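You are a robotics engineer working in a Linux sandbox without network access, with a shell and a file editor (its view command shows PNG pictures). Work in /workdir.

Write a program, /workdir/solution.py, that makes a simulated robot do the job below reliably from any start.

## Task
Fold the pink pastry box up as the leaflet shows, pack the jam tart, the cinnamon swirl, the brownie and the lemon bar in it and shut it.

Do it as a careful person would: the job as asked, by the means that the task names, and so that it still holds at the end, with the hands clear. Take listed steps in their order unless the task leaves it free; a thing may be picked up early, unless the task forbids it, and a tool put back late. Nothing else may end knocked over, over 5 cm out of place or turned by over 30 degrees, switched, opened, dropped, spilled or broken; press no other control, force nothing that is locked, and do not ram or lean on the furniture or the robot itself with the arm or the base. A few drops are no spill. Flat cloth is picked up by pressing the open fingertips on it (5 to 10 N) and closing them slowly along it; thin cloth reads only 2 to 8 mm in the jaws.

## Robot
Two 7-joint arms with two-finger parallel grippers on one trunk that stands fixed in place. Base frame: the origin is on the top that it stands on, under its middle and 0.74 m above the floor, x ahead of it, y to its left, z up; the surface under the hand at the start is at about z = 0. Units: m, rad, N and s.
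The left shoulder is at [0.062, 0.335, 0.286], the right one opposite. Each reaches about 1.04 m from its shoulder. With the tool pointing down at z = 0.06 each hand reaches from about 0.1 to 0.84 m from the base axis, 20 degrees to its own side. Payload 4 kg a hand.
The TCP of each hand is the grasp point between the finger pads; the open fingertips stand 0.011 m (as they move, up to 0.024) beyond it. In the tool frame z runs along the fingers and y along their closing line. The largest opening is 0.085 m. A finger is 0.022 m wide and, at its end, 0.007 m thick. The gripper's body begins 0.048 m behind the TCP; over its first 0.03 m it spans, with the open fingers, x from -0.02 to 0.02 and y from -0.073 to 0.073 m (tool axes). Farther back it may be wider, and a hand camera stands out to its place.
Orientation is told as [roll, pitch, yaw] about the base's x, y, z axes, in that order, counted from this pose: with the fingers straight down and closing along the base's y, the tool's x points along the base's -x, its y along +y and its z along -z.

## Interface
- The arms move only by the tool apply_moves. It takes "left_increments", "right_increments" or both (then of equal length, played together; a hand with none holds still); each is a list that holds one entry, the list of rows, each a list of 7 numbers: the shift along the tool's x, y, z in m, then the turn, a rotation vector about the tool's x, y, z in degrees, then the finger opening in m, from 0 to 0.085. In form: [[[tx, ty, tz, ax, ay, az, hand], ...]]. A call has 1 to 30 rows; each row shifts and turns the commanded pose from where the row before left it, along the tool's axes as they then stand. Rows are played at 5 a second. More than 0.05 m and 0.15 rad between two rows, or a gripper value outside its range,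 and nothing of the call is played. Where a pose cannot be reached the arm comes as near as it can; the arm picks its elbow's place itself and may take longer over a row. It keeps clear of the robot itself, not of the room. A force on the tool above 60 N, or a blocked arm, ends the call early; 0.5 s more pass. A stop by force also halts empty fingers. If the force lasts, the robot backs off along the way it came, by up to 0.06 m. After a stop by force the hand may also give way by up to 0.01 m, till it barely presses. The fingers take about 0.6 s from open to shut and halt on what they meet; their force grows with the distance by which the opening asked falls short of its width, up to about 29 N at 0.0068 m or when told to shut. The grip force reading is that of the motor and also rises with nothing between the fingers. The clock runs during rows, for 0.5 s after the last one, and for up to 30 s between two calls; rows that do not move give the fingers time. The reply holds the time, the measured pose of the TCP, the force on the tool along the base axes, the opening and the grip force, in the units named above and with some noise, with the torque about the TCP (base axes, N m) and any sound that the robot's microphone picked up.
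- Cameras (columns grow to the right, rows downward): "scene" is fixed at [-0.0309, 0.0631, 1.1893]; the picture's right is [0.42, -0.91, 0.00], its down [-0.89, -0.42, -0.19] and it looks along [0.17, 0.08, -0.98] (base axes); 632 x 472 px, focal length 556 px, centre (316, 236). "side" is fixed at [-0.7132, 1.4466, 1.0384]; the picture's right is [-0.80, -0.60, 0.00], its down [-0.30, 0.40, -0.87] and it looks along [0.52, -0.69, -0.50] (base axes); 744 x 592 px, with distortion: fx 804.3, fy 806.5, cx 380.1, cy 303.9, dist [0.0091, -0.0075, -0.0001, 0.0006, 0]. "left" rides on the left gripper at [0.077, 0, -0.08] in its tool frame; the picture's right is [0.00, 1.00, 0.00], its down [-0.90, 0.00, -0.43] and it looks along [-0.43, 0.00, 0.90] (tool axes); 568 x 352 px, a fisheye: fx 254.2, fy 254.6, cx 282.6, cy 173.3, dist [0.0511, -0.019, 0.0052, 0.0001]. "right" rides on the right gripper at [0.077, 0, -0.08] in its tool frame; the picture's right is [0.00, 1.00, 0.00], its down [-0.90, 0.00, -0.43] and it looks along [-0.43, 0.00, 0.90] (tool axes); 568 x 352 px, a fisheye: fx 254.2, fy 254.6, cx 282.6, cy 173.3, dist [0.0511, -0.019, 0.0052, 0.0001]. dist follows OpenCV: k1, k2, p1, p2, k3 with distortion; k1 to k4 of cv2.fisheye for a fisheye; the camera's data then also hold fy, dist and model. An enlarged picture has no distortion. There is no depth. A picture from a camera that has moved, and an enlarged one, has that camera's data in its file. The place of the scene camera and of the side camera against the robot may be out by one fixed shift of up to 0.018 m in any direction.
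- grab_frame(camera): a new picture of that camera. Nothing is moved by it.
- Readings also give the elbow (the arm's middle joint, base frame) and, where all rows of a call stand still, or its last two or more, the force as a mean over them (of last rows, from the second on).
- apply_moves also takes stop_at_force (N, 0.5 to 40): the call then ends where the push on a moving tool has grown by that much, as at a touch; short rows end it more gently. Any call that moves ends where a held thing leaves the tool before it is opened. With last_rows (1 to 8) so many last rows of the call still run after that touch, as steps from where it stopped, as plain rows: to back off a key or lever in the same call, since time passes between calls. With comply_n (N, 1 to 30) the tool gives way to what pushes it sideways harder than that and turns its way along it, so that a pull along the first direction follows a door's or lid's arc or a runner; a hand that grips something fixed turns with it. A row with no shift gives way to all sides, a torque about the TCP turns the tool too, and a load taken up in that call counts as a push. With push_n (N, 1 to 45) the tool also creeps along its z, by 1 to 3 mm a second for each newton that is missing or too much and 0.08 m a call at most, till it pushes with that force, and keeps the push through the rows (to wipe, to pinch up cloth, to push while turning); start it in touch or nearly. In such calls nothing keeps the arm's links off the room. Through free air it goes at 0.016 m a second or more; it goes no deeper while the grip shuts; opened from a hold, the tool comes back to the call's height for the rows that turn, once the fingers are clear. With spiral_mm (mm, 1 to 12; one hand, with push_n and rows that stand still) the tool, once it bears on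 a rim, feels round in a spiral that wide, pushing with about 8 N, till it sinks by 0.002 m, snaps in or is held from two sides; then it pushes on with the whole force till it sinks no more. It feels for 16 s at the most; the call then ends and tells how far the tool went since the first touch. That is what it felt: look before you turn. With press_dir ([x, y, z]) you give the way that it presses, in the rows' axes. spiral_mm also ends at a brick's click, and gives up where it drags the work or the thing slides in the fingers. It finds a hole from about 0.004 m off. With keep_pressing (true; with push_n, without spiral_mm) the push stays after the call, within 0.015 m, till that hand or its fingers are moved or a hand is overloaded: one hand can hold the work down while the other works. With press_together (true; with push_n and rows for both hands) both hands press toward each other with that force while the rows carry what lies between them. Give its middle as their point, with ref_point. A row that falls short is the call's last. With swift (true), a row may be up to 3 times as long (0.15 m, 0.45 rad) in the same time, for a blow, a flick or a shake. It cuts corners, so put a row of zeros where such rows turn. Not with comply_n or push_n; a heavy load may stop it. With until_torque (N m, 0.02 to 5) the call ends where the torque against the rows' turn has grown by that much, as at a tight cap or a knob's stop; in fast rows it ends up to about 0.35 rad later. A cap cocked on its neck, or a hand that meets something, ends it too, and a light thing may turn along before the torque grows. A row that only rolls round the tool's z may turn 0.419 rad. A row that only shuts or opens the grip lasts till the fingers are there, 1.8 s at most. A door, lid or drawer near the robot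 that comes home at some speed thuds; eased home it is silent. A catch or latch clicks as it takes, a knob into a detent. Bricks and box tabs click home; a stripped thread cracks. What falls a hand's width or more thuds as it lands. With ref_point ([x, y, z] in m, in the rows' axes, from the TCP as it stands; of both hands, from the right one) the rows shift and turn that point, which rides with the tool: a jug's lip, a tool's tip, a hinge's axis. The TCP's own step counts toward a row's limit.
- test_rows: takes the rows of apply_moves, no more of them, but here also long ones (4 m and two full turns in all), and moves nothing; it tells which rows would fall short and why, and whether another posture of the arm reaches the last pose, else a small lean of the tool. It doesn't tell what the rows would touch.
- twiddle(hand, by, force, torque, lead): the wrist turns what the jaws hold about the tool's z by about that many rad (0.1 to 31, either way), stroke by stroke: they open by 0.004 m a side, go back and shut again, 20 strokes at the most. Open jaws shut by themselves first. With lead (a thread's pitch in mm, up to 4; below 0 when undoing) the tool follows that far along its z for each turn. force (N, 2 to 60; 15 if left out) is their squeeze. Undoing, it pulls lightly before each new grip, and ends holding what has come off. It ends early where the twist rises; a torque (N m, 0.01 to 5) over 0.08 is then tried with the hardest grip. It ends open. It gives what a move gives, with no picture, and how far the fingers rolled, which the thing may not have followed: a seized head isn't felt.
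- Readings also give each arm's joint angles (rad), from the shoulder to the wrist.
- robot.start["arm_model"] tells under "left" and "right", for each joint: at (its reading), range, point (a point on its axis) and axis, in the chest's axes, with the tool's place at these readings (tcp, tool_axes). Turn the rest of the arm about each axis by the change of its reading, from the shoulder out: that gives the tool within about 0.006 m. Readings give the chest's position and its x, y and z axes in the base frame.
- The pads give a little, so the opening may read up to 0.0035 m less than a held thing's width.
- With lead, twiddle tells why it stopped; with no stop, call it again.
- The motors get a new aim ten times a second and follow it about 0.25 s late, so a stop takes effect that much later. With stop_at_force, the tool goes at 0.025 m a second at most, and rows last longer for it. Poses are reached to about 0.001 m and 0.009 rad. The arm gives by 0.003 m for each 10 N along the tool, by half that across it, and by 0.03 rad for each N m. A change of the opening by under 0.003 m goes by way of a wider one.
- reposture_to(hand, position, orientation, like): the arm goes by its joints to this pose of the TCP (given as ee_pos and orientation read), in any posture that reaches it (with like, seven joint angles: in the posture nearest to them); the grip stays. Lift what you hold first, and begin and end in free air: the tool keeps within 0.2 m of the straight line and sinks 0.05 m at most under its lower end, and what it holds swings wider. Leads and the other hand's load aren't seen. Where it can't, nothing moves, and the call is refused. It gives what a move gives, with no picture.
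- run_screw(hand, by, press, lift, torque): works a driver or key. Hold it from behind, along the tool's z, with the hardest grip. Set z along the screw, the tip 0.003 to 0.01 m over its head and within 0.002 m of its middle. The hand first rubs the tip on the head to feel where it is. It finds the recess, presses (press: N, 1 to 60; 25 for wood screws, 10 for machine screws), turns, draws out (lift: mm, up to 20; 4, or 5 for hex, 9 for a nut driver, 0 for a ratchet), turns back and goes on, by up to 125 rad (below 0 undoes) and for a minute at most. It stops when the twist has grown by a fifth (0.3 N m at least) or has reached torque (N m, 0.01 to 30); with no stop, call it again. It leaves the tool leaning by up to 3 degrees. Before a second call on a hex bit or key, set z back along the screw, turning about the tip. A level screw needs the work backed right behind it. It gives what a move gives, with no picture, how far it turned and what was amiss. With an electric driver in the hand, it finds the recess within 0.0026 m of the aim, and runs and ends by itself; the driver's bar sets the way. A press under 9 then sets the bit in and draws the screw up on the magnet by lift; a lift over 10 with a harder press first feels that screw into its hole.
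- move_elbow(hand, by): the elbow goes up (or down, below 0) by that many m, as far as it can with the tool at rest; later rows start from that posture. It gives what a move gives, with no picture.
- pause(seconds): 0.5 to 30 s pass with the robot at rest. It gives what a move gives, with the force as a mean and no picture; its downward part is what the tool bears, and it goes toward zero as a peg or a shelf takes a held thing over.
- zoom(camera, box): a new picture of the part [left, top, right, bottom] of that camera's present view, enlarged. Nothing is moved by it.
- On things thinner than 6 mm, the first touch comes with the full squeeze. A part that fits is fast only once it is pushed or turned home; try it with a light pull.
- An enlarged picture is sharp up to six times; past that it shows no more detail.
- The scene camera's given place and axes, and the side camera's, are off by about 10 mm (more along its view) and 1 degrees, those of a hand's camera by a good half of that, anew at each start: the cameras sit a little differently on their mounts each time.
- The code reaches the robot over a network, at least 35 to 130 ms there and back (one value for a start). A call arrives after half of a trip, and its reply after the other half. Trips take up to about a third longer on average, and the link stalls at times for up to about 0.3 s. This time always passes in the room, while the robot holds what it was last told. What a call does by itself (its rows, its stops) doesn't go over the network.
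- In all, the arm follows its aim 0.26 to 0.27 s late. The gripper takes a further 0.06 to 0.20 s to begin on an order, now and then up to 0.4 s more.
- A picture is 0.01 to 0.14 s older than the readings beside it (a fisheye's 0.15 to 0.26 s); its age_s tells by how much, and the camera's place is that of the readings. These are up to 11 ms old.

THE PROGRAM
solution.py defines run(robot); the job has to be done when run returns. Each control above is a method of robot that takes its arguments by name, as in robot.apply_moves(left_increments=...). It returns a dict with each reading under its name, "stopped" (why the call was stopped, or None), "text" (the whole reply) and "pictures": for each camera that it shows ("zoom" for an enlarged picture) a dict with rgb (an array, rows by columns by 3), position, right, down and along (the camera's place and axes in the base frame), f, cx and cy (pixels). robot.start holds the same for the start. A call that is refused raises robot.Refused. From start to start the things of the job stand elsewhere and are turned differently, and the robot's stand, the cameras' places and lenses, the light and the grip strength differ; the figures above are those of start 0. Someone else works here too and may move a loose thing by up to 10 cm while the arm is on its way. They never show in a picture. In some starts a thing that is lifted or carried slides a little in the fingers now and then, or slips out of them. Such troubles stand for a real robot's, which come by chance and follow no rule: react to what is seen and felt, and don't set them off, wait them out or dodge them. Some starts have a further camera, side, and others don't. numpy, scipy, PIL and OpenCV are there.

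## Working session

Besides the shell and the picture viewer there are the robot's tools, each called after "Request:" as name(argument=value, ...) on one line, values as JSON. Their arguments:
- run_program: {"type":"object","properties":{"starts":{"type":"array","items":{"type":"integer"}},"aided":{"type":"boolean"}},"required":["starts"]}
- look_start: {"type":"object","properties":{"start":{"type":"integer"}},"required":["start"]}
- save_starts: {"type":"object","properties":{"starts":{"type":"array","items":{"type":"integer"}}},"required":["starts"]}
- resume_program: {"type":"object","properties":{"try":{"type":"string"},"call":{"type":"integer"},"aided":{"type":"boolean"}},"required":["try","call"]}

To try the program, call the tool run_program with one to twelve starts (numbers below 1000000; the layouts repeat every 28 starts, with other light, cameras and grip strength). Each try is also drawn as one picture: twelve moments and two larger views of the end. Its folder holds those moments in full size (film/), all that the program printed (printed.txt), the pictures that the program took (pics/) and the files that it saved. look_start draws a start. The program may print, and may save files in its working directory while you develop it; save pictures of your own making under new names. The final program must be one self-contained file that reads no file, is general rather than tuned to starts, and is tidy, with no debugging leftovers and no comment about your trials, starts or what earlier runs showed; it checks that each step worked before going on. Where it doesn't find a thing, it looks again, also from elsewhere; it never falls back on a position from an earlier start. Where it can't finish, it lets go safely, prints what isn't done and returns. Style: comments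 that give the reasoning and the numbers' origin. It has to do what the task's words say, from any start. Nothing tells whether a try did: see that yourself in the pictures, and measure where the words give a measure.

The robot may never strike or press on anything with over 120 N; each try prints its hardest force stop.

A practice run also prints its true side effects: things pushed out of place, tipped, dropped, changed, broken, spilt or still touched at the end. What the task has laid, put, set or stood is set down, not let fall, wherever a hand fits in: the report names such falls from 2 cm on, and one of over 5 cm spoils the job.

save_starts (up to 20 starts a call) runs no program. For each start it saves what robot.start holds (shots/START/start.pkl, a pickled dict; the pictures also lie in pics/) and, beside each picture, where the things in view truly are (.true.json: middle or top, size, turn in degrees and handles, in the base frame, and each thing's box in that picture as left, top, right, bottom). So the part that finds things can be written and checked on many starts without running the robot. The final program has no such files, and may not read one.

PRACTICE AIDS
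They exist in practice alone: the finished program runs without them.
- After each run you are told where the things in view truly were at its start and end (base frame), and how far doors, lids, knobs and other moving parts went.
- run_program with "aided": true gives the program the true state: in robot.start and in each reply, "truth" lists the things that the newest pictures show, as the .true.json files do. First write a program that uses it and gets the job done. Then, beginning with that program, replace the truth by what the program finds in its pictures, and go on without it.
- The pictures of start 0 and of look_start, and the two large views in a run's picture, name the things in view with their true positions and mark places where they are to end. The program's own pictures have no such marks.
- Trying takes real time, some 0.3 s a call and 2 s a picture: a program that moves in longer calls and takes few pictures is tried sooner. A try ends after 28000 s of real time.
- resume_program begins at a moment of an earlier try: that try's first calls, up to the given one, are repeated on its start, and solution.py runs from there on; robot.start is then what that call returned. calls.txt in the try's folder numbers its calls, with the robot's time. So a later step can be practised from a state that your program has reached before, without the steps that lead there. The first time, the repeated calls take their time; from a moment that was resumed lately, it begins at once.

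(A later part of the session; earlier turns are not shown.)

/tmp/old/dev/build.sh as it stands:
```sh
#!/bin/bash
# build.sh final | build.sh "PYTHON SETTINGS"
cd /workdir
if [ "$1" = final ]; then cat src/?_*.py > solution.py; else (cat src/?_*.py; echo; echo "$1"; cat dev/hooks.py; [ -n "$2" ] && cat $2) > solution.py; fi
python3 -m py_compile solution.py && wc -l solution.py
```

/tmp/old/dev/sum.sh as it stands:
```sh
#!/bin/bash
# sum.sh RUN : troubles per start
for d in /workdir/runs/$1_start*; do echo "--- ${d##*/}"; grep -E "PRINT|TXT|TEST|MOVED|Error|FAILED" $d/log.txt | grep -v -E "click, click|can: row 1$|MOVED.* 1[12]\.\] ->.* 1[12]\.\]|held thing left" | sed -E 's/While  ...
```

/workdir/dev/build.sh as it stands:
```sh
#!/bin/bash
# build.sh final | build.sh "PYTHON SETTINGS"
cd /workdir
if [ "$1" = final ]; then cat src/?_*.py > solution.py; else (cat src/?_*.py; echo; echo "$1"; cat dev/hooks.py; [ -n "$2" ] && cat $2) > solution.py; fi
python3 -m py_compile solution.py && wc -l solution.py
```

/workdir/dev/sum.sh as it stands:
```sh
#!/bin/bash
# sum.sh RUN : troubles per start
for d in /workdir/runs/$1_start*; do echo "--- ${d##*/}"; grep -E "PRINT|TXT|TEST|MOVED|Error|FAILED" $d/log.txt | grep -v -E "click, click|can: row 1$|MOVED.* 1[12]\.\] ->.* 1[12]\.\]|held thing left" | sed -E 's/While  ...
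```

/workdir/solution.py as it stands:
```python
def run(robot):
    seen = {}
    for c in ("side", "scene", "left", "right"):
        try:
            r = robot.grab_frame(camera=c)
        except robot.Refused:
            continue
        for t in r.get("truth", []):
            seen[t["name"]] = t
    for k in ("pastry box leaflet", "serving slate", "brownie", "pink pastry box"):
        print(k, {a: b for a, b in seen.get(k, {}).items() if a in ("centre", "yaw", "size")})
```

```bash
cat /tmp/bash_jobs.1000/59c131fc7db0/stdout
```

```text
0 OK {'moves': 9} 47s [] 
1 OK {'moves': 9} 71s [] 
2 OK {'moves': 10} 95s [] 
3 OK {'moves': 6} 35s [] 
4 OK {'moves': 6} 42s ['right side: card-slate 11'] 
5 OK {'moves': 8} 52s [] 
6 shove OK {'moves': 7} 41s [] 
7 OK {'moves': 5} 42s [] 
8 OK {'moves': 6} 50s [] 
9 shove OK {'moves': 9} 96s ['left front ear: card-clutter 0', 'left front ear: card-slate 5', 'left side: card-slate 11', 'right front ear: card-clutter 10'] 
10 OK {'moves': 12} 58s [] 
11 OK {'moves': 8} 42s [] 
12 OK {'moves': 3} 29s [] 
13 OK {'moves': 8} 70s [] 
14 OK {'moves': 5} 39s [] 
15 shove OK {'moves': 9} 63s [] 
16 OK {'moves': 10} 82s [] 
17 OK {'moves': 11} 58s [] 
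18 OK {'moves': 7} 83s [] 
19 OK {'moves': 7} 38s [] 
20 OK {'moves': 6} 49s [] 
21 OK {'moves': 8} 73s [] 
22 OK {'moves': 6} 36s [] 
23 OK {'moves': 8} 65s [] 
24 OK {'moves': 9} 102s [] 
25 OK {'moves': 9} 68s [] 
26 OK {'moves': 10} 48s [] 
27 rescue OK {'moves': 8} 62s [] 
```

```bash
cd /workdir && dev/build.sh "TRIES=4"
```

```text
2375 solution.py
```

Request:
run_program(starts=[115,119,145,149,152,153,159,163], aided=true)

```text
start 115: the program ran to its end; ended at 1275 s after 565 calls; force stops 0; side effects: none; picture: runs/060_start115/film.png
truly, at the start (base frame, m): pink pastry box middle [0.12, 0.17, 0.001], turned -2.0 degrees; jam tart middle [0.312, -0.17, 0.017], turned -134.0 degrees; pink pastry box inside top [0.12, 0.171, 0.002], turned -2.0 degrees; cinnamon swirl middle [0.257, -0.234, 0.017], turned -94.0 degrees; brownie middle [0.378, -0.237, 0.017], turned -126.0 degrees; lemon bar middle [0.322, -0.298, 0.017], turned 146.0 degrees; serving slate middle [0.318, -0.234, 0.004], turned -134.0 degrees
truly, at the end (base frame, m): pink pastry box middle [0.177, 0.122, 0.001], turned -94.0 degrees; jam tart middle [0.208, 0.085, 0.011], turned -5.0 degrees; pink pastry box inside top [0.179, 0.122, 0.002], turned -94.0 degrees; cinnamon swirl middle [0.212, 0.146, 0.011], turned -152.0 degrees; brownie middle [0.168, 0.166, 0.011], turned -109.0 degrees; lemon bar middle [0.163, 0.111, 0.011], turned 72.0 degrees; pink pastry box wall top middle [0.112, 0.127, 0.055], turned to 90.2 degrees (shut 90.0, open 0.0); pink pastry box lid flap middle [0.119, 0.126, 0.032], turned to 87.5 degrees (shut 90.0, open 0.0); pink pastry box front wall middle [0.11, 0.127, 0.028], turned to 89.5 degrees (shut 90.0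, open 0.0); pink pastry box inner wall middle [0.115, 0.126, 0.028], turned to 89.0 degrees (shut 90.0, open 0.0); pink pastry box left front ear middle [0.116, 0.178, 0.028], turned to 89.6 degrees (shut 90.0, open 0.0); pink pastry box right front ear middle [0.109, 0.075, 0.028], turned to 89.6 degrees (shut 90.0, open 0.0); pink pastry box lid middle [0.183, 0.122, 0.055], turned to 92.3 degrees (shut 90.0, open 0.0); pink pastry box left lid wing middle [0.185, 0.2, 0.034], turned to 88.8 degrees (shut 90.0, open 0.0); pink pastry box right lid wing middle [0.174, 0.044, 0.034], turned to 88.7 degrees (shut 90.0, open 0.0); pink pastry box left side middle [0.183, 0.203, 0.028], turned to 89.7 degrees (shut 90.0, open 0.0)
truly, parts that move: pink pastry box right front ear turns from 90 (shut) to 0 (open) degrees: -0 at the start, -10.9 to 144.4 on the way, 89.6 at the end; pink pastry box right side turns from 90 (shut) to 0 (open) degrees: -0 at the start, -0 to 143.1 on the way, 89.3 at the end; pink pastry box front wall turns from 90 (shut) to 0 (open) degrees: -0 at the start, -0.1 to 91 on the way, 89.5 at the end; pink pastry box right back ear turns from 90 (shut) to 0 (open) degrees: 0 at the start, -10.9 to 151.9 on the way, 89.5 at the end; pink pastry box wall top turns from 90 (shut) to 0 (open) degrees: -0 at the start, -0 to 102.7 on the way, 90.2 at the end; pink pastry box inner wall turns from 90 (shut) to 0 (open) degrees: -0 at the start, -0 to 105.6 on the way, 89 at the end; pink pastry box back wall turns from 90 (shut) to 0 (open) degrees: -0 at the start, -0.4 to 90.5 on the way, 87.8 at the end; pink pastry box right lid wing turns from 90 (shut) to 0 (open) degrees: 0 at the start, 0 to 149.8 on the way, 88.7 at the end

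start 119: the program ran to its end; ended at 1244 s after 536 calls; force stops 0; side effects: none; picture: runs/060_start119/film.png
truly, at the start (base frame, m): pink pastry box middle [0.222, 0.17, 0.001], turned -122.0 degrees; jam tart middle [0.288, -0.164, 0.017], turned -105.0 degrees; pink pastry box inside top [0.223, 0.17, 0.002], turned -122.0 degrees; cinnamon swirl middle [0.27, -0.246, 0.017], turned -65.0 degrees; brownie middle [0.378, -0.19, 0.017], turned -97.0 degrees; lemon bar middle [0.359, -0.271, 0.017], turned 175.0 degrees; pink pastry box lid middle [0.378, 0.073, 0.001], turned to 0.0 degrees (shut 90.0, open 0.0); pink pastry box back wall middle [0.302, 0.12, 0.001], turned to -0.0 degrees (shut 90.0, open 0.0); pink pastry box right lid wing middle [0.33, -0.012, 0.001], turned to 0.0 degrees (shut 90.0, open 0.0); pink pastry box lid flap middle [0.452, 0.027, 0.001], turned to 0.0 degrees (shut 90.0, open 0.0); pink pastry box left lid wing middle [0.433, 0.154, 0.001], turned to 0.0 degrees (shut 90.0, open 0.0); serving slate middle [0.323, -0.217, 0.004], turned -105.0 degrees; pink pastry box right back ear middle [0.244, 0.029, 0.001], turned to 0.0 degrees (shut 90.0, open 0.0); pink pastry box left back ear middle [0.358, 0.212, 0.001], turned to 0.0 degrees (shut 90.0, open 0.0); pink pastry box right side middle [0.165, 0.078, 0.001], turned to -0.0 degrees (shut 90.0, open 0.0); pink pastry box left side middle [0.279, 0.262, 0.001], turned to -0.0 degrees (shut 90.0, open 0.0)
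truly, at the end (base frame, m): pink pastry box middle [0.185, 0.129, 0.001], turned -92.0 degrees; jam tart middle [0.214, 0.092, 0.011], turned 26.0 degrees; pink pastry box inside top [0.187, 0.129, 0.002], turned -92.0 degrees; cinnamon swirl middle [0.223, 0.151, 0.011], turned -56.0 degrees; brownie middle [0.177, 0.177, 0.011], turned 73.0 degrees; lemon bar middle [0.171, 0.11, 0.011], turned -106.0 degrees; pink pastry box wall top middle [0.12, 0.132, 0.055], turned to 89.1 degrees (shut 90.0, open 0.0); pink pastry box lid middle [0.189, 0.129, 0.052], turned to 92.6 degrees (shut 90.0, open 0.0); pink pastry box right lid wing middle [0.184, 0.052, 0.032], turned to 89.2 degrees (shut 90.0, open 0.0); pink pastry box right front ear middle [0.119, 0.08, 0.028], turned to 89.6 degrees (shut 90.0, open 0.0); pink pastry box right side middle [0.182, 0.048, 0.028], turned to 89.4 degrees (shut 90.0, open 0.0); pink pastry box inner wall middle [0.123, 0.132, 0.028], turned to 90.1 degrees (shut 90.0, open 0.0); pink pastry box front wall middle [0.118, 0.132, 0.028], turned to 89.5 degrees (shut 90.0, open 0.0); pink pastry box lid flap middle [0.126, 0.132, 0.027], turned to 87.6 degrees (shut 90.0, open 0.0); pink pastry box right back ear middle [0.248, 0.075, 0.028], turned to 89.6 degrees (shut 90.0, open 0.0); pink pastry box left front ear middle [0.122, 0.184, 0.028], turned to 89.6 degrees (shut 90.0, open 0.0)
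truly, parts that move: pink pastry box lid turns from 90 (shut) to 0 (open) degrees: 0 at the start, -0.6 to 92.6 on the way, 92.6 at the end; pink pastry box back wall turns from 90 (shut) to 0 (open) degrees: -0 at the start, -0.3 to 90.5 on the way, 89.9 at the end; pink pastry box right lid wing turns from 90 (shut) to 0 (open) degrees: 0 at the start, 0 to 151.9 on the way, 89.2 at the end; pink pastry box lid flap turns from 90 (shut) to 0 (open) degrees: 0 at the start, -2 to 117.4 on the way, 87.6 at the end; pink pastry box left lid wing turns from 90 (shut) to 0 (open) degrees: 0 at the start, 0 to 148 on the way, 88.1 at the end; pink pastry box right back ear turns from 90 (shut) to 0 (open) degrees: 0 at the start, -14.7 to 149.9 on the way, 89.6 at the end; pink pastry box left back ear turns from 90 (shut) to 0 (open) degrees: 0 at the start, -12.4 to 151.4 on the way, 89.8 at the end; pink pastry box right side turns from 90 (shut) to 0 (open) degrees: -0 at the start, -0 to 145 on the way, 89.4 at the end

start 145: the program ran to its end; ended at 1205 s after 548 calls; force stops 0; side effects: none; picture: runs/060_start145/film.png
truly, at the start (base frame, m): pink pastry box middle [0.15, 0.088, 0.001], turned -96.0 degrees; jam tart middle [0.218, -0.304, 0.017], turned -82.0 degrees; pink pastry box inside top [0.152, 0.088, 0.002], turned -96.0 degrees; cinnamon swirl middle [0.233, -0.387, 0.017], turned -42.0 degrees; brownie middle [0.311, -0.294, 0.017], turned -74.0 degrees; lemon bar middle [0.324, -0.376, 0.017], turned -162.0 degrees; pink pastry box right lid wing middle [0.327, -0.03, 0.001], turned to 0.0 degrees (shut 90.0, open 0.0); pink pastry box lid flap middle [0.42, 0.059, 0.001], turned to 0.0 degrees (shut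 90.0, open 0.0); pink pastry box lid middle [0.334, 0.068, 0.001], turned to 0.0 degrees (shut 90.0, open 0.0); pink pastry box right back ear middle [0.232, -0.029, 0.001], turned to 0.0 degrees (shut 90.0, open 0.0); pink pastry box back wall middle [0.244, 0.078, 0.001], turned to -0.0 degrees (shut 90.0, open 0.0); pink pastry box left lid wing middle [0.348, 0.165, 0.001], turned to 0.0 degrees (shut 90.0, open 0.0); pink pastry box right side middle [0.139, -0.02, 0.001], turned to -0.0 degrees (shut 90.0, open 0.0); pink pastry box left back ear middle [0.255, 0.185, 0.001], turned to 0.0 degrees (shut 90.0, open 0.0); serving slate middle [0.271, -0.34, 0.004], turned -82.0 degrees; pink pastry box left side middle [0.162, 0.195, 0.001], turned to -0.0 degrees (shut 90.0, open 0.0)
truly, at the end (base frame, m): pink pastry box middle [0.457, -0.06, 0.001], turned -177.0 degrees; jam tart middle [0.428, -0.089, 0.011], turned 3.0 degrees; pink pastry box inside top [0.457, -0.061, 0.002], turned -177.0 degrees; cinnamon swirl middle [0.485, -0.095, 0.011], turned -39.0 degrees; brownie middle [0.5, -0.046, 0.011], turned -12.0 degrees; lemon bar middle [0.443, -0.044, 0.011], turned 168.0 degrees; pink pastry box wall top middle [0.454, 0.005, 0.055], turned to 88.9 degrees (shut 90.0, open 0.0); pink pastry box lid flap middle [0.454, -0.002, 0.032], turned to 87.5 degrees (shut 90.0, open 0.0); pink pastry box front wall middle [0.454, 0.007, 0.028], turned to 89.5 degrees (shut 90.0, open 0.0); pink pastry box inner wall middle [0.454, 0.002, 0.029], turned to 90.3 degrees (shut 90.0, open 0.0); pink pastry box left front ear middle [0.506, 0.007, 0.028], turned to 89.6 degrees (shut 90.0, open 0.0); pink pastry box right front ear middle [0.402, 0.002, 0.028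], turned to 89.6 degrees (shut 90.0, open 0.0); pink pastry box lid middle [0.458, -0.066, 0.055], turned to 92.3 degrees (shut 90.0, open 0.0); pink pastry box right lid wing middle [0.379, -0.066, 0.034], turned to 88.6 degrees (shut 90.0, open 0.0); pink pastry box right side middle [0.376, -0.064, 0.028], turned to 89.7 degrees (shut 90.0, open 0.0); pink pastry box right back ear middle [0.408, -0.128, 0.028], turned to 89.7 degrees (shut 90.0, open 0.0)
truly, parts that move: pink pastry box right lid wing turns from 90 (shut) to 0 (open) degrees: 0 at the start, 0 to 150.3 on the way, 88.6 at the end; pink pastry box lid flap turns from 90 (shut) to 0 (open) degrees: 0 at the start, -1.8 to 117.5 on the way, 87.5 at the end; pink pastry box lid turns from 90 (shut) to 0 (open) degrees: 0 at the start, -0.6 to 92.4 on the way, 92.3 at the end; pink pastry box right back ear turns from 90 (shut) to 0 (open) degrees: 0 at the start, -13.7 to 153.3 on the way, 89.7 at the end; pink pastry box back wall turns from 90 (shut) to 0 (open) degrees: -0 at the start, -0.2 to 90.5 on the way, 87.8 at the end; pink pastry box left lid wing turns from 90 (shut) to 0 (open) degrees: 0 at the start, 0 to 149.6 on the way, 88.2 at the end; pink pastry box right side turns from 90 (shut) to 0 (open) degrees: -0 at the start, -0 to 144.5 on the way, 89.7 at the end; pink pastry box left back ear turns from 90 (shut) to 0 (open) degrees: 0 at the start, -14 to 155.7 on the way, 89.7 at the end

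start 149: the program ran to its end; ended at 1368 s after 614 calls; force stops 0; side effects: none; picture: runs/060_start149/film.png
truly, at the start (base frame, m): pink pastry box middle [0.163, 0.117, 0.001], turned -107.0 degrees; jam tart middle [0.219, -0.152, 0.017], turned 82.0 degrees; pink pastry box inside top [0.164, 0.117, 0.002], turned -107.0 degrees; cinnamon swirl middle [0.227, -0.068, 0.019], turned 122.0 degrees; brownie middle [0.127, -0.137, 0.018], turned 90.0 degrees; lemon bar middle [0.136, -0.055, 0.019], turned 2.0 degrees; pink pastry box lid flap middle [0.422, 0.038, 0.001], turned to -0.0 degrees (shut 90.0, open 0.0); pink pastry box left lid wing middle [0.372, 0.156, 0.001], turned to 0.0 degrees (shut 90.0, open 0.0); pink pastry box lid middle [0.34, 0.063, 0.001], turned to 0.0 degrees (shut 90.0, open 0.0); pink pastry box left back ear middle [0.284, 0.193, 0.001], turned to 0.0 degrees (shut 90.0, open 0.0); pink pastry box right lid wing middle [0.314, -0.032, 0.001], turned to -0.0 degrees (shut 90.0, open 0.0); pink pastry box back wall middle [0.253, 0.09, 0.001], turned to 0.0 degrees (shut 90.0, open 0.0); pink pastry box right back ear middle [0.221, -0.013, 0.001], turned to 0.0 degrees (shut 90.0, open 0.0); serving slate middle [0.178, -0.104, 0.005], turned 82.0 degrees; pink pastry box left side middle [0.195, 0.221, 0.001], turned to -0.0 degrees (shut 90.0, open 0.0); pink pastry box right side middle [0.131, 0.014, 0.001], turned to -0.1 degrees (shut 90.0, open 0.0)
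truly, at the end (base frame, m): pink pastry box middle [0.392, -0.097, 0.001], turned 0.0 degrees; pink pastry box inside top [0.392, -0.096, 0.002], turned 0.0 degrees; cinnamon swirl middle [0.367, -0.061, 0.011], turned -139.0 degrees; brownie middle [0.349, -0.111, 0.011], turned 164.0 degrees; lemon bar middle [0.404, -0.112, 0.011], turned -15.0 degrees; pink pastry box wall top middle [0.391, -0.162, 0.055], turned to 89.6 degrees (shut 90.0, open 0.0); pink pastry box lid flap middle [0.391, -0.156, 0.032], turned to 87.7 degrees (shut 90.0, open 0.0); pink pastry box front wall middle [0.391, -0.165, 0.028], turned to 89.5 degrees (shut 90.0, open 0.0); pink pastry box inner wall middle [0.391, -0.159, 0.028], turned to 89.7 degrees (shut 90.0, open 0.0); pink pastry box lid middle [0.392, -0.092, 0.055], turned to 92.2 degrees (shut 90.0, open 0.0); pink pastry box left front ear middle [0.339, -0.162, 0.028], turned to 89.6 degrees (shut 90.0, open 0.0); pink pastry box right lid wing middle [0.469, -0.095, 0.034], turned to 89.8 degrees (shut 90.0, open 0.0); pink pastry box left lid wing middle [0.314, -0.095, 0.034], turned to 90.0 degrees (shut 90.0, open 0.0); pink pastry box right side middle [0.473, -0.098, 0.028], turned to 89.4 degrees (shut 90.0, open 0.0); pink pastry box left side middle [0.31, -0.097, 0.028], turned to 89.4 degrees (shut 90.0, open 0.0); pink pastry box back wall middle [0.392, -0.029, 0.028], turned to 87.8 degrees (shut 90.0, open 0.0)
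truly, parts that move: pink pastry box lid flap turns from 90 (shut) to 0 (open) degrees: -0 at the start, -1 to 119.8 on the way, 87.7 at the end; pink pastry box left lid wing turns from 90 (shut) to 0 (open) degrees: 0 at the start, 0 to 152.3 on the way, 90 at the end; pink pastry box lid turns from 90 (shut) to 0 (open) degrees: 0 at the start, -0.9 to 92.5 on the way, 92.2 at the end; pink pastry box left back ear turns from 90 (shut) to 0 (open) degrees: 0 at the start, -9.8 to 151.4 on the way, 89.5 at the end; pink pastry box right lid wing turns from 90 (shut) to 0 (open) degrees: -0 at the start, -0.2 to 152.1 on the way, 89.8 at the end; pink pastry box back wall turns from 90 (shut) to 0 (open) degrees: 0 at the start, -0.5 to 90.5 on the way, 87.8 at the end; pink pastry box right back ear turns from 90 (shut) to 0 (open) degrees: 0 at the start, -12.8 to 149.4 on the way, 89.5 at the end; pink pastry box left side turns from 90 (shut) to 0 (open) degrees: -0 at the start, -0 to 142.6 on the way, 89.4 at the end

start 152: the program ran to its end; ended at 1235 s after 551 calls; force stops 0; side effects: none; picture: runs/060_start152/film.png
truly, at the start (base frame, m): pink pastry box middle [0.195, 0.081, 0.001], turned 40.0 degrees; jam tart middle [0.278, -0.342, 0.017], turned 50.0 degrees; pink pastry box inside top [0.194, 0.082, 0.002], turned 40.0 degrees; cinnamon swirl middle [0.33, -0.275, 0.017], turned 90.0 degrees; brownie middle [0.208, -0.279, 0.017], turned 58.0 degrees; lemon bar middle [0.26, -0.215, 0.017], turned -30.0 degrees; pink pastry box right front ear middle [0.338, 0.078, 0.001], turned to -0.0 degrees (shut 90.0, open 0.0); pink pastry box inner wall middle [0.293, -0.036, 0.001], turned to -0.0 degrees (shut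 90.0, open 0.0); pink pastry box wall top middle [0.274, -0.013, 0.001], turned to -0.0 degrees (shut 90.0, open 0.0); pink pastry box front wall middle [0.256, 0.009, 0.001], turned to -0.0 degrees (shut 90.0, open 0.0); pink pastry box right side middle [0.278, 0.151, 0.001], turned to -0.0 degrees (shut 90.0, open 0.0)
truly, at the end (base frame, m): pink pastry box middle [0.509, -0.036, 0.001], turned -180.0 degrees; jam tart middle [0.476, -0.064, 0.011], turned 33.0 degrees; pink pastry box inside top [0.509, -0.038, 0.002], turned -180.0 degrees; cinnamon swirl middle [0.534, -0.068, 0.011], turned 10.0 degrees; brownie middle [0.547, -0.019, 0.011], turned -15.0 degrees; lemon bar middle [0.49, -0.02, 0.011], turned -18.0 degrees; pink pastry box wall top middle [0.508, 0.029, 0.055], turned to 88.7 degrees (shut 90.0, open 0.0); pink pastry box front wall middle [0.508, 0.031, 0.028], turned to 89.5 degrees (shut 90.0, open 0.0); pink pastry box inner wall middle [0.508, 0.026, 0.029], turned to 90.6 degrees (shut 90.0, open 0.0); pink pastry box lid flap middle [0.509, 0.023, 0.026], turned to 85.9 degrees (shut 90.0, open 0.0); pink pastry box right front ear middle [0.457, 0.028, 0.028], turned to 89.6 degrees (shut 90.0, open 0.0); pink pastry box left front ear middle [0.56, 0.029, 0.028], turned to 89.6 degrees (shut 90.0, open 0.0); pink pastry box lid middle [0.509, -0.041, 0.052], turned to 94.0 degrees (shut 90.0, open 0.0); pink pastry box right lid wing middle [0.431, -0.039, 0.031], turned to 88.2 degrees (shut 90.0, open 0.0); pink pastry box right side middle [0.428, -0.037, 0.028], turned to 89.8 degrees (shut 90.0, open 0.0); pink pastry box left lid wing middle [0.587, -0.038, 0.031], turned to 89.1 degrees (shut 90.0, open 0.0)
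truly, parts that move: pink pastry box right front ear turns from 90 (shut) to 0 (open) degrees: -0 at the start, -17.4 to 142.1 on the way, 89.6 at the end; pink pastry box inner wall turns from 90 (shut) to 0 (open) degrees: -0 at the start, -0 to 105.7 on the way, 90.6 at the end; pink pastry box wall top turns from 90 (shut) to 0 (open) degrees: -0 at the start, -0 to 102.2 on the way, 88.7 at the end; pink pastry box front wall turns from 90 (shut) to 0 (open) degrees: -0 at the start, -0.1 to 91 on the way, 89.5 at the end; pink pastry box right side turns from 90 (shut) to 0 (open) degrees: -0 at the start, -0 to 145.5 on the way, 89.8 at the end; pink pastry box right back ear turns from 90 (shut) to 0 (open) degrees: 0 at the start, -17.3 to 150 on the way, 89.6 at the end; pink pastry box back wall turns from 90 (shut) to 0 (open) degrees: -0 at the start, -0.1 to 90.5 on the way, 88.7 at the end; pink pastry box left side turns from 90 (shut) to 0 (open) degrees: -0 at the start, -0 to 145.8 on the way, 89.5 at the end

start 153: the program ran to its end; ended at 1264 s after 579 calls; force stops 0; side effects: none; picture: runs/060_start153/film.png
truly, at the start (base frame, m): pink pastry box middle [0.289, 0.04, 0.001], turned -66.0 degrees; jam tart middle [0.324, -0.26, 0.017], turned 139.0 degrees; pink pastry box inside top [0.29, 0.041, 0.002], turned -66.0 degrees; cinnamon swirl middle [0.258, -0.208, 0.017], turned 179.0 degrees; brownie middle [0.261, -0.33, 0.017], turned 147.0 degrees; lemon bar middle [0.197, -0.277, 0.017], turned 59.0 degrees; pink pastry box right side middle [0.333, -0.059, 0.001], turned to -0.0 degrees (shut 90.0, open 0.0); pink pastry box right back ear middle [0.418, -0.02, 0.001], turned to 0.0 degrees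 (shut 90.0, open 0.0); pink pastry box back wall middle [0.375, 0.078, 0.001], turned to -0.0 degrees (shut 90.0, open 0.0); pink pastry box right front ear middle [0.247, -0.097, 0.001], turned to -0.0 degrees (shut 90.0, open 0.0); pink pastry box right lid wing middle [0.5, 0.027, 0.001], turned to 0.0 degrees (shut 90.0, open 0.0); pink pastry box front wall middle [0.203, 0.002, 0.001], turned to -0.0 degrees (shut 90.0, open 0.0); pink pastry box lid middle [0.458, 0.115, 0.001], turned to 0.0 degrees (shut 90.0, open 0.0); pink pastry box wall top middle [0.176, -0.01, 0.001], turned to -0.0 degrees (shut 90.0, open 0.0); pink pastry box inner wall middle [0.149, -0.022, 0.001], turned to -0.0 degrees (shut 90.0, open 0.0); pink pastry box left side middle [0.245, 0.139, 0.001], turned to -0.0 degrees (shut 90.0, open 0.0)
truly, at the end (base frame, m): pink pastry box middle [0.191, 0.093, 0.001], turned -105.0 degrees; jam tart middle [0.211, 0.051, 0.011], turned -106.0 degrees; pink pastry box inside top [0.192, 0.092, 0.002], turned -105.0 degrees; cinnamon swirl middle [0.228, 0.109, 0.011], turned -6.0 degrees; brownie middle [0.191, 0.14, 0.011], turned 61.0 degrees; lemon bar middle [0.172, 0.084, 0.011], turned 60.0 degrees; pink pastry box wall top middle [0.128, 0.109, 0.055], turned to 88.9 degrees (shut 90.0, open 0.0); pink pastry box front wall middle [0.126, 0.11, 0.028], turned to 89.5 degrees (shut 90.0, open 0.0); pink pastry box lid flap middle [0.134, 0.108, 0.03], turned to 86.8 degrees (shut 90.0, open 0.0); pink pastry box inner wall middle [0.131, 0.108, 0.029], turned to 90.4 degrees (shut 90.0, open 0.0); pink pastry box right front ear middle [0.115, 0.059, 0.028], turned to 89.6 degrees (shut 90.0, open 0.0); pink pastry box left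 front ear middle [0.141, 0.159, 0.028], turned to 89.6 degrees (shut 90.0, open 0.0); pink pastry box lid middle [0.196, 0.091, 0.054], turned to 93.1 degrees (shut 90.0, open 0.0); pink pastry box right lid wing middle [0.173, 0.017, 0.033], turned to 88.8 degrees (shut 90.0, open 0.0); pink pastry box left lid wing middle [0.213, 0.167, 0.033], turned to 89.9 degrees (shut 90.0, open 0.0); pink pastry box right side middle [0.17, 0.014, 0.028], turned to 89.5 degrees (shut 90.0, open 0.0)
truly, parts that move: pink pastry box right side turns from 90 (shut) to 0 (open) degrees: -0 at the start, -0 to 144.8 on the way, 89.5 at the end; pink pastry box right back ear turns from 90 (shut) to 0 (open) degrees: 0 at the start, -14.3 to 152.5 on the way, 89.5 at the end; pink pastry box back wall turns from 90 (shut) to 0 (open) degrees: -0 at the start, -0.2 to 90.5 on the way, 87.8 at the end; pink pastry box right front ear turns from 90 (shut) to 0 (open) degrees: -0 at the start, -14.3 to 145.1 on the way, 89.6 at the end; pink pastry box right lid wing turns from 90 (shut) to 0 (open) degrees: 0 at the start, 0 to 150.1 on the way, 88.8 at the end; pink pastry box front wall turns from 90 (shut) to 0 (open) degrees: -0 at the start, -0.1 to 90.5 on the way, 89.5 at the end; pink pastry box lid turns from 90 (shut) to 0 (open) degrees: 0 at the start, -0.6 to 93.1 on the way, 93.1 at the end; pink pastry box wall top turns from 90 (shut) to 0 (open) degrees: -0 at the start, -0 to 102 on the way, 88.9 at the end

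start 159: the program ran to its end; ended at 1285 s after 557 calls; force stops 0; side effects: none; picture: runs/060_start159/film.png
truly, at the start (base frame, m): pink pastry box middle [0.284, 0.004, 0.001], turned -78.0 degrees; jam tart middle [0.28, -0.214, 0.017], turned -75.0 degrees; pink pastry box inside top [0.285, 0.004, 0.002], turned -78.0 degrees; cinnamon swirl middle [0.305, -0.294, 0.017], turned -35.0 degrees; brownie middle [0.371, -0.192, 0.017], turned -67.0 degrees; lemon bar middle [0.394, -0.272, 0.017], turned -155.0 degrees; pink pastry box right lid wing middle [0.488, -0.053, 0.001], turned to 0.0 degrees (shut 90.0, open 0.0); pink pastry box right back ear middle [0.397, -0.082, 0.001], turned to 0.0 degrees (shut 90.0, open 0.0); pink pastry box lid flap middle [0.549, 0.06, 0.001], turned to 0.0 degrees (shut 90.0, open 0.0); pink pastry box lid middle [0.464, 0.042, 0.001], turned to 0.0 degrees (shut 90.0, open 0.0); pink pastry box back wall middle [0.376, 0.023, 0.001], turned to -0.0 degrees (shut 90.0, open 0.0); pink pastry box right side middle [0.306, -0.102, 0.001], turned to -0.0 degrees (shut 90.0, open 0.0); pink pastry box left lid wing middle [0.447, 0.139, 0.001], turned to 0.0 degrees (shut 90.0, open 0.0); serving slate middle [0.337, -0.242, 0.004], turned -75.0 degrees; pink pastry box left back ear middle [0.353, 0.129, 0.001], turned to 0.0 degrees (shut 90.0, open 0.0); pink pastry box right front ear middle [0.214, -0.121, 0.001], turned to -0.0 degrees (shut 90.0, open 0.0)
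truly, at the end (base frame, m): pink pastry box middle [0.518, -0.019, 0.001], turned -176.0 degrees; jam tart middle [0.487, -0.052, 0.011], turned 148.0 degrees; pink pastry box inside top [0.518, -0.02, 0.002], turned -176.0 degrees; cinnamon swirl middle [0.546, -0.051, 0.011], turned -87.0 degrees; brownie middle [0.562, -0.006, 0.011], turned -12.0 degrees; lemon bar middle [0.5, -0.003, 0.011], turned -11.0 degrees; pink pastry box wall top middle [0.514, 0.046, 0.055], turned to 89.3 degrees (shut 90.0, open 0.0); pink pastry box lid flap middle [0.514, 0.04, 0.032], turned to 87.6 degrees (shut 90.0, open 0.0); pink pastry box front wall middle [0.514, 0.048, 0.028], turned to 89.5 degrees (shut 90.0, open 0.0); pink pastry box inner wall middle [0.514, 0.043, 0.028], turned to 90.0 degrees (shut 90.0, open 0.0); pink pastry box lid middle [0.519, -0.025, 0.055], turned to 92.3 degrees (shut 90.0, open 0.0); pink pastry box right front ear middle [0.462, 0.042, 0.028], turned to 89.6 degrees (shut 90.0, open 0.0); pink pastry box left front ear middle [0.566, 0.049, 0.028], turned to 89.6 degrees (shut 90.0, open 0.0); pink pastry box right lid wing middle [0.441, -0.026, 0.034], turned to 89.4 degrees (shut 90.0, open 0.0); pink pastry box right side middle [0.437, -0.024, 0.028], turned to 90.0 degrees (shut 90.0, open 0.0); pink pastry box right back ear middle [0.471, -0.087, 0.028], turned to 89.5 degrees (shut 90.0, open 0.0)
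truly, parts that move: pink pastry box right lid wing turns from 90 (shut) to 0 (open) degrees: 0 at the start, 0 to 151.9 on the way, 89.4 at the end; pink pastry box right back ear turns from 90 (shut) to 0 (open) degrees: 0 at the start, -17.9 to 150.5 on the way, 89.5 at the end; pink pastry box lid flap turns from 90 (shut) to 0 (open) degrees: 0 at the start, -1.3 to 118.2 on the way, 87.6 at the end; pink pastry box lid turns from 90 (shut) to 0 (open) degrees: 0 at the start, -0.8 to 92.5 on the way, 92.3 at the end; pink pastry box back wall turns from 90 (shut) to 0 (open) degrees: -0 at the start, -0.5 to 90.5 on the way, 87.8 at the end; pink pastry box right side turns from 90 (shut) to 0 (open) degrees: -0 at the start, -0 to 145.7 on the way, 90 at the end; pink pastry box left lid wing turns from 90 (shut) to 0 (open) degrees: 0 at the start, 0 to 151.5 on the way, 89.7 at the end; pink pastry box left back ear turns from 90 (shut) to 0 (open) degrees: 0 at the start, -16.4 to 152.8 on the way, 89.5 at the end

start 163: the program ran to its end; ended at 1460 s after 658 calls; force stops 0; side effects: none; picture: runs/060_start163/film.png
truly, at the start (base frame, m): pink pastry box middle [0.216, 0.207, 0.001], turned -114.0 degrees; jam tart middle [0.26, -0.117, 0.017], turned 136.0 degrees; pink pastry box inside top [0.217, 0.207, 0.002], turned -114.0 degrees; cinnamon swirl middle [0.197, -0.061, 0.017], turned 176.0 degrees; brownie middle [0.193, -0.182, 0.017], turned 144.0 degrees; lemon bar middle [0.132, -0.126, 0.017], turned 56.0 degrees; pink pastry box left lid wing middle [0.427, 0.222, 0.001], turned to 0.0 degrees (shut 90.0, open 0.0); pink pastry box lid middle [0.385, 0.133, 0.001], turned to 0.0 degrees (shut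 90.0, open 0.0); pink pastry box lid flap middle [0.464, 0.098, 0.001], turned to 0.0 degrees (shut 90.0, open 0.0); pink pastry box left back ear middle [0.345, 0.268, 0.001], turned to 0.0 degrees (shut 90.0, open 0.0); pink pastry box back wall middle [0.302, 0.169, 0.001], turned to -0.0 degrees (shut 90.0, open 0.0); pink pastry box right lid wing middle [0.349, 0.042, 0.001], turned to 0.0 degrees (shut 90.0, open 0.0); pink pastry box right back ear middle [0.258, 0.071, 0.001], turned to 0.0 degrees (shut 90.0, open 0.0); pink pastry box left side middle [0.259, 0.306, 0.001], turned to -0.0 degrees (shut 90.0, open 0.0); serving slate middle [0.196, -0.122, 0.004], turned 136.0 degrees; pink pastry box right side middle [0.172, 0.108, 0.001], turned to -0.0 degrees (shut 90.0, open 0.0)
truly, at the end (base frame, m): pink pastry box middle [0.407, -0.024, 0.001], turned -4.0 degrees; jam tart middle [0.442, 0.0, 0.011], turned 175.0 degrees; pink pastry box inside top [0.407, -0.023, 0.002], turned -4.0 degrees; cinnamon swirl middle [0.383, 0.011, 0.011], turned -89.0 degrees; brownie middle [0.366, -0.033, 0.011], turned 159.0 degrees; lemon bar middle [0.42, -0.042, 0.011], turned 161.0 degrees; pink pastry box wall top middle [0.403, -0.089, 0.055], turned to 90.0 degrees (shut 90.0, open 0.0); pink pastry box front wall middle [0.402, -0.091, 0.028], turned to 89.5 degrees (shut 90.0, open 0.0); pink pastry box lid flap middle [0.403, -0.083, 0.03], turned to 86.9 degrees (shut 90.0, open 0.0); pink pastry box inner wall middle [0.403, -0.086, 0.028], turned to 89.3 degrees (shut 90.0, open 0.0); pink pastry box left front ear middle [0.351, -0.085, 0.028], turned to 89.6 degrees (shut 90.0, open 0.0); pink pastry box right front ear middle [0.454, -0.093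, 0.028], turned to 89.6 degrees (shut 90.0, open 0.0); pink pastry box lid middle [0.408, -0.019, 0.054], turned to 93.0 degrees (shut 90.0, open 0.0); pink pastry box left lid wing middle [0.33, -0.016, 0.033], turned to 88.2 degrees (shut 90.0, open 0.0); pink pastry box left side middle [0.327, -0.018, 0.028], turned to 89.9 degrees (shut 90.0, open 0.0); pink pastry box right lid wing middle [0.485, -0.027, 0.033], turned to 88.9 degrees (shut 90.0, open 0.0)
truly, parts that move: pink pastry box left lid wing turns from 90 (shut) to 0 (open) degrees: 0 at the start, 0 to 149 on the way, 88.2 at the end; pink pastry box lid turns from 90 (shut) to 0 (open) degrees: 0 at the start, -0.8 to 93 on the way, 93 at the end; pink pastry box lid flap turns from 90 (shut) to 0 (open) degrees: 0 at the start, -2.4 to 118 on the way, 86.9 at the end; pink pastry box left back ear turns from 90 (shut) to 0 (open) degrees: 0 at the start, -13.9 to 154.1 on the way, 89.5 at the end; pink pastry box back wall turns from 90 (shut) to 0 (open) degrees: -0 at the start, -0.4 to 90.5 on the way, 87.8 at the end; pink pastry box right lid wing turns from 90 (shut) to 0 (open) degrees: 0 at the start, 0 to 151 on the way, 88.9 at the end; pink pastry box right back ear turns from 90 (shut) to 0 (open) degrees: 0 at the start, -21.1 to 151.7 on the way, 89.5 at the end; pink pastry box left side turns from 90 (shut) to 0 (open) degrees: -0 at the start, -0 to 144.6 on the way, 89.9 at the end
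```

```bash
cd /workdir; cp -r src dev/src_060; dev/sum.sh 060; python3 dev/shut_stats.py 060; python3 dev/rb_stats.py 060
```

```text
--- 060_start115
[1086 #476]    MOVED cinnamon swirl [ 257. -234.   17.] -> [ 334. -232.   17.] -98.0 0
[1088 #478] PRINT pack the pastries: the cinnamon swirl is not between the fingers.
[1270 #563] PRINT The box is folded, packed and shut.
--- 060_start119
[1239 #534] PRINT The box is folded, packed and shut.
--- 060_start145
[1202 #546] PRINT The box is folded, packed and shut.
--- 060_start149
[60 #24]    MOVED jam tart [ 219. -152.   17.] -> [ 217. -161.   17.] 82.0 1
[60 #24]    MOVED cinnamon swirl [227. -69.  19.] -> [225. -78.  19.] 122.0 1
[60 #24]    MOVED brownie [ 127. -137.   18.] -> [ 124. -146.   18.] 90.0 1
[60 #24]    MOVED lemon bar [136. -55.  19.] -> [134. -64.  18.] 2.0 1
[60 #24]    MOVED serving slate [ 178. -104.    5.] -> [ 176. -113.    5.] 82.0 1
[1364 #612] PRINT The box is folded, packed and shut.
--- 060_start152
[1010 #443] PRINT pack the pastries: the pastry has landed on something.
[1230 #549] PRINT The box is folded, packed and shut.
--- 060_start153
[63 #28] PRINT put up the sides: the edge of the right side is not where it was seen.
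[1106 #507] PRINT pack the pastries: the pastry has slipped out of the left hand.
[1259 #577] PRINT The box is folded, packed and shut.
--- 060_start159
[1280 #555] PRINT The box is folded, packed and shut.
--- 060_start163
[1119 #491] PRINT pack the pastries: the pastry has landed on something.
[1456 #656] PRINT The box is folded, packed and shut.
060_start115 (90, '154') (90, 90, '11', 0) 1.2(B11 L7) 1.2(B11 L16) 1.3(B90 L38) 0.3(B90 L38)
060_start119 (90, '151') ('88', 90, '14', 0) 0.5(B14 L6) 0.7(B14 L14) 1.6(B14 L35) 0.5(B90 L35)
060_start145 (90, '92') (90, 90, '15', 0) 0.9(B15 L6) 1.4(B15 L14) 0.6(B15 L36) 1.0(B90 L36)
060_start149 ('88', 90) ('88', 90, '14', 0) 0.8(B14 L6) 0.7(B14 L14) 0.5(B14 L36) 1.0(B90 L36)
060_start152 (90, '150') ('88', '88', '12', 0) 0.7(B12 L7) 0.8(B12 L13) 0.6(B12 L35) 0.5(B90 L35)
060_start153 (90, '87') (90, '86', '14', 0) 0.7(B14 L6) 0.8(B14 L14) 0.7(B90 L37) 0.3(B90 L37)
060_start159 ('150', 90) ('88', 90, '14', 0) 0.2(B14 L6) 0.5(B14 L15) 0.7(B14 L37) 0.5(B90 L36)
060_start163 (90, '154') (90, 90, '12', 0) 1.0(B12 L6) 1.0(B12 L14) 2.3(B12 L36) 0.9(B90 L36)
060_115 l 180 [-28.  -4.  45.  12.] [243. -20. -63.]   27(2, 3, 17) links   56(2, 16, 19) |   27(2, 3, 17) links   33(2, 18, 20) we [27. 42. -6.] 
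060_119 l 180 [-0. -5. 90. 12.] [210.   8. -62.]   15(2, 3, 17) links   63(2, 16, 19) |   15(2, 3, 17) links   57(2, 16, 19) we [29. 47. -5.] 
060_145 r 0 [-4. -4. 45. 12.] [ 390.   39. -157.]   12(2, 8, 17) links   68(2, 16, 19) |   12(2, 8, 17) links   56(2, 16, 19) we [ 13. -44.  -4.] 
060_149 l 180 [-0. -5. 90. 12.] [392. -94.   1.]   15(2, 3, 17) links   63(2, 16, 19) |   15(2, 3, 17) links   44(2, 16, 19) we [16. 28. -1.] 
060_152 l 180 [-28.  -4.  45.  12.] [502. -19.  80.]   28(2, 3, 17) links   39(2, 15, 19) |   28(2, 3, 17) links   64(2, 15, 19) we [-20. -13.  -2.] 
060_153 r 0 [-4. -4. 45. 12.] [ 332.   56. -145.]   12(2, 8, 17) links   59(2, 13, 19) |   12(2, 8, 17) links   58(2, 13, 19) we [ 24. -47.  -8.] 
060_159 l 180 [-28.  -4.  45.  12.] [ 511.   -1. -276.]   29(2, 3, 17) links   37(2, 15, 19) |   13(2, 15, 19) links   13(2, 15, 19) we [-33. -24.  -2.] 
060_163 l 180 [-0. -5. 90. 12.] [410.  10.   6.]   15(2, 3, 17) links   79(2, 16, 19) |   15(2, 3, 17) links   86(2, 16, 19) we [ 1. 11. -2.] 
```

```bash
cd /workdir; ls; wc -l src/*; cat dev/sum.sh; cat dev/lg.sh; cat dev/build.sh; ls tries | tail -12
```

```text
__pycache__
dev
pics
runs
shots
solution.py
src
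start0
   206 src/a_geo.py
   317 src/b_view.py
   150 src/c_room.py
   281 src/d_arm.py
   373 src/e_plan.py
   380 src/f_folds.py
   425 src/g_job.py
  2132 total
#!/bin/bash
# sum.sh RUN : troubles per start
for d in /workdir/runs/$1_start*; do echo "--- ${d##*/}"; grep -E "PRINT|TXT|TEST|MOVED|Error|FAILED" $d/log.txt | grep -v -E "click, click|can: row 1$|MOVED.* 1[12]\.\] ->.* 1[12]\.\]|held thing left" | sed -E 's/While trying to //; s/Not done: (.{30}).*/Not done \1/; s/err \[.*//' | cut -c1-150 | uniq -f2 | head -${2:-12}; done
#!/bin/bash
# lg.sh RUN [tail] : condensed log
cut -c1-${W:-190} /workdir/runs/$1/log.txt | grep -v -E "look (l|r|lr|rl) err \[[^]]*\] +\| *$" | grep -v " leg " | tail -${2:-1000}
#!/bin/bash
# build.sh final | build.sh "PYTHON SETTINGS"
cd /workdir
if [ "$1" = final ]; then cat src/?_*.py > solution.py; else (cat src/?_*.py; echo; echo "$1"; cat dev/hooks.py; [ -n "$2" ] && cat $2) > solution.py; fi
python3 -m py_compile solution.py && wc -l solution.pyls: cannot access 'tries': No such file or directory
```

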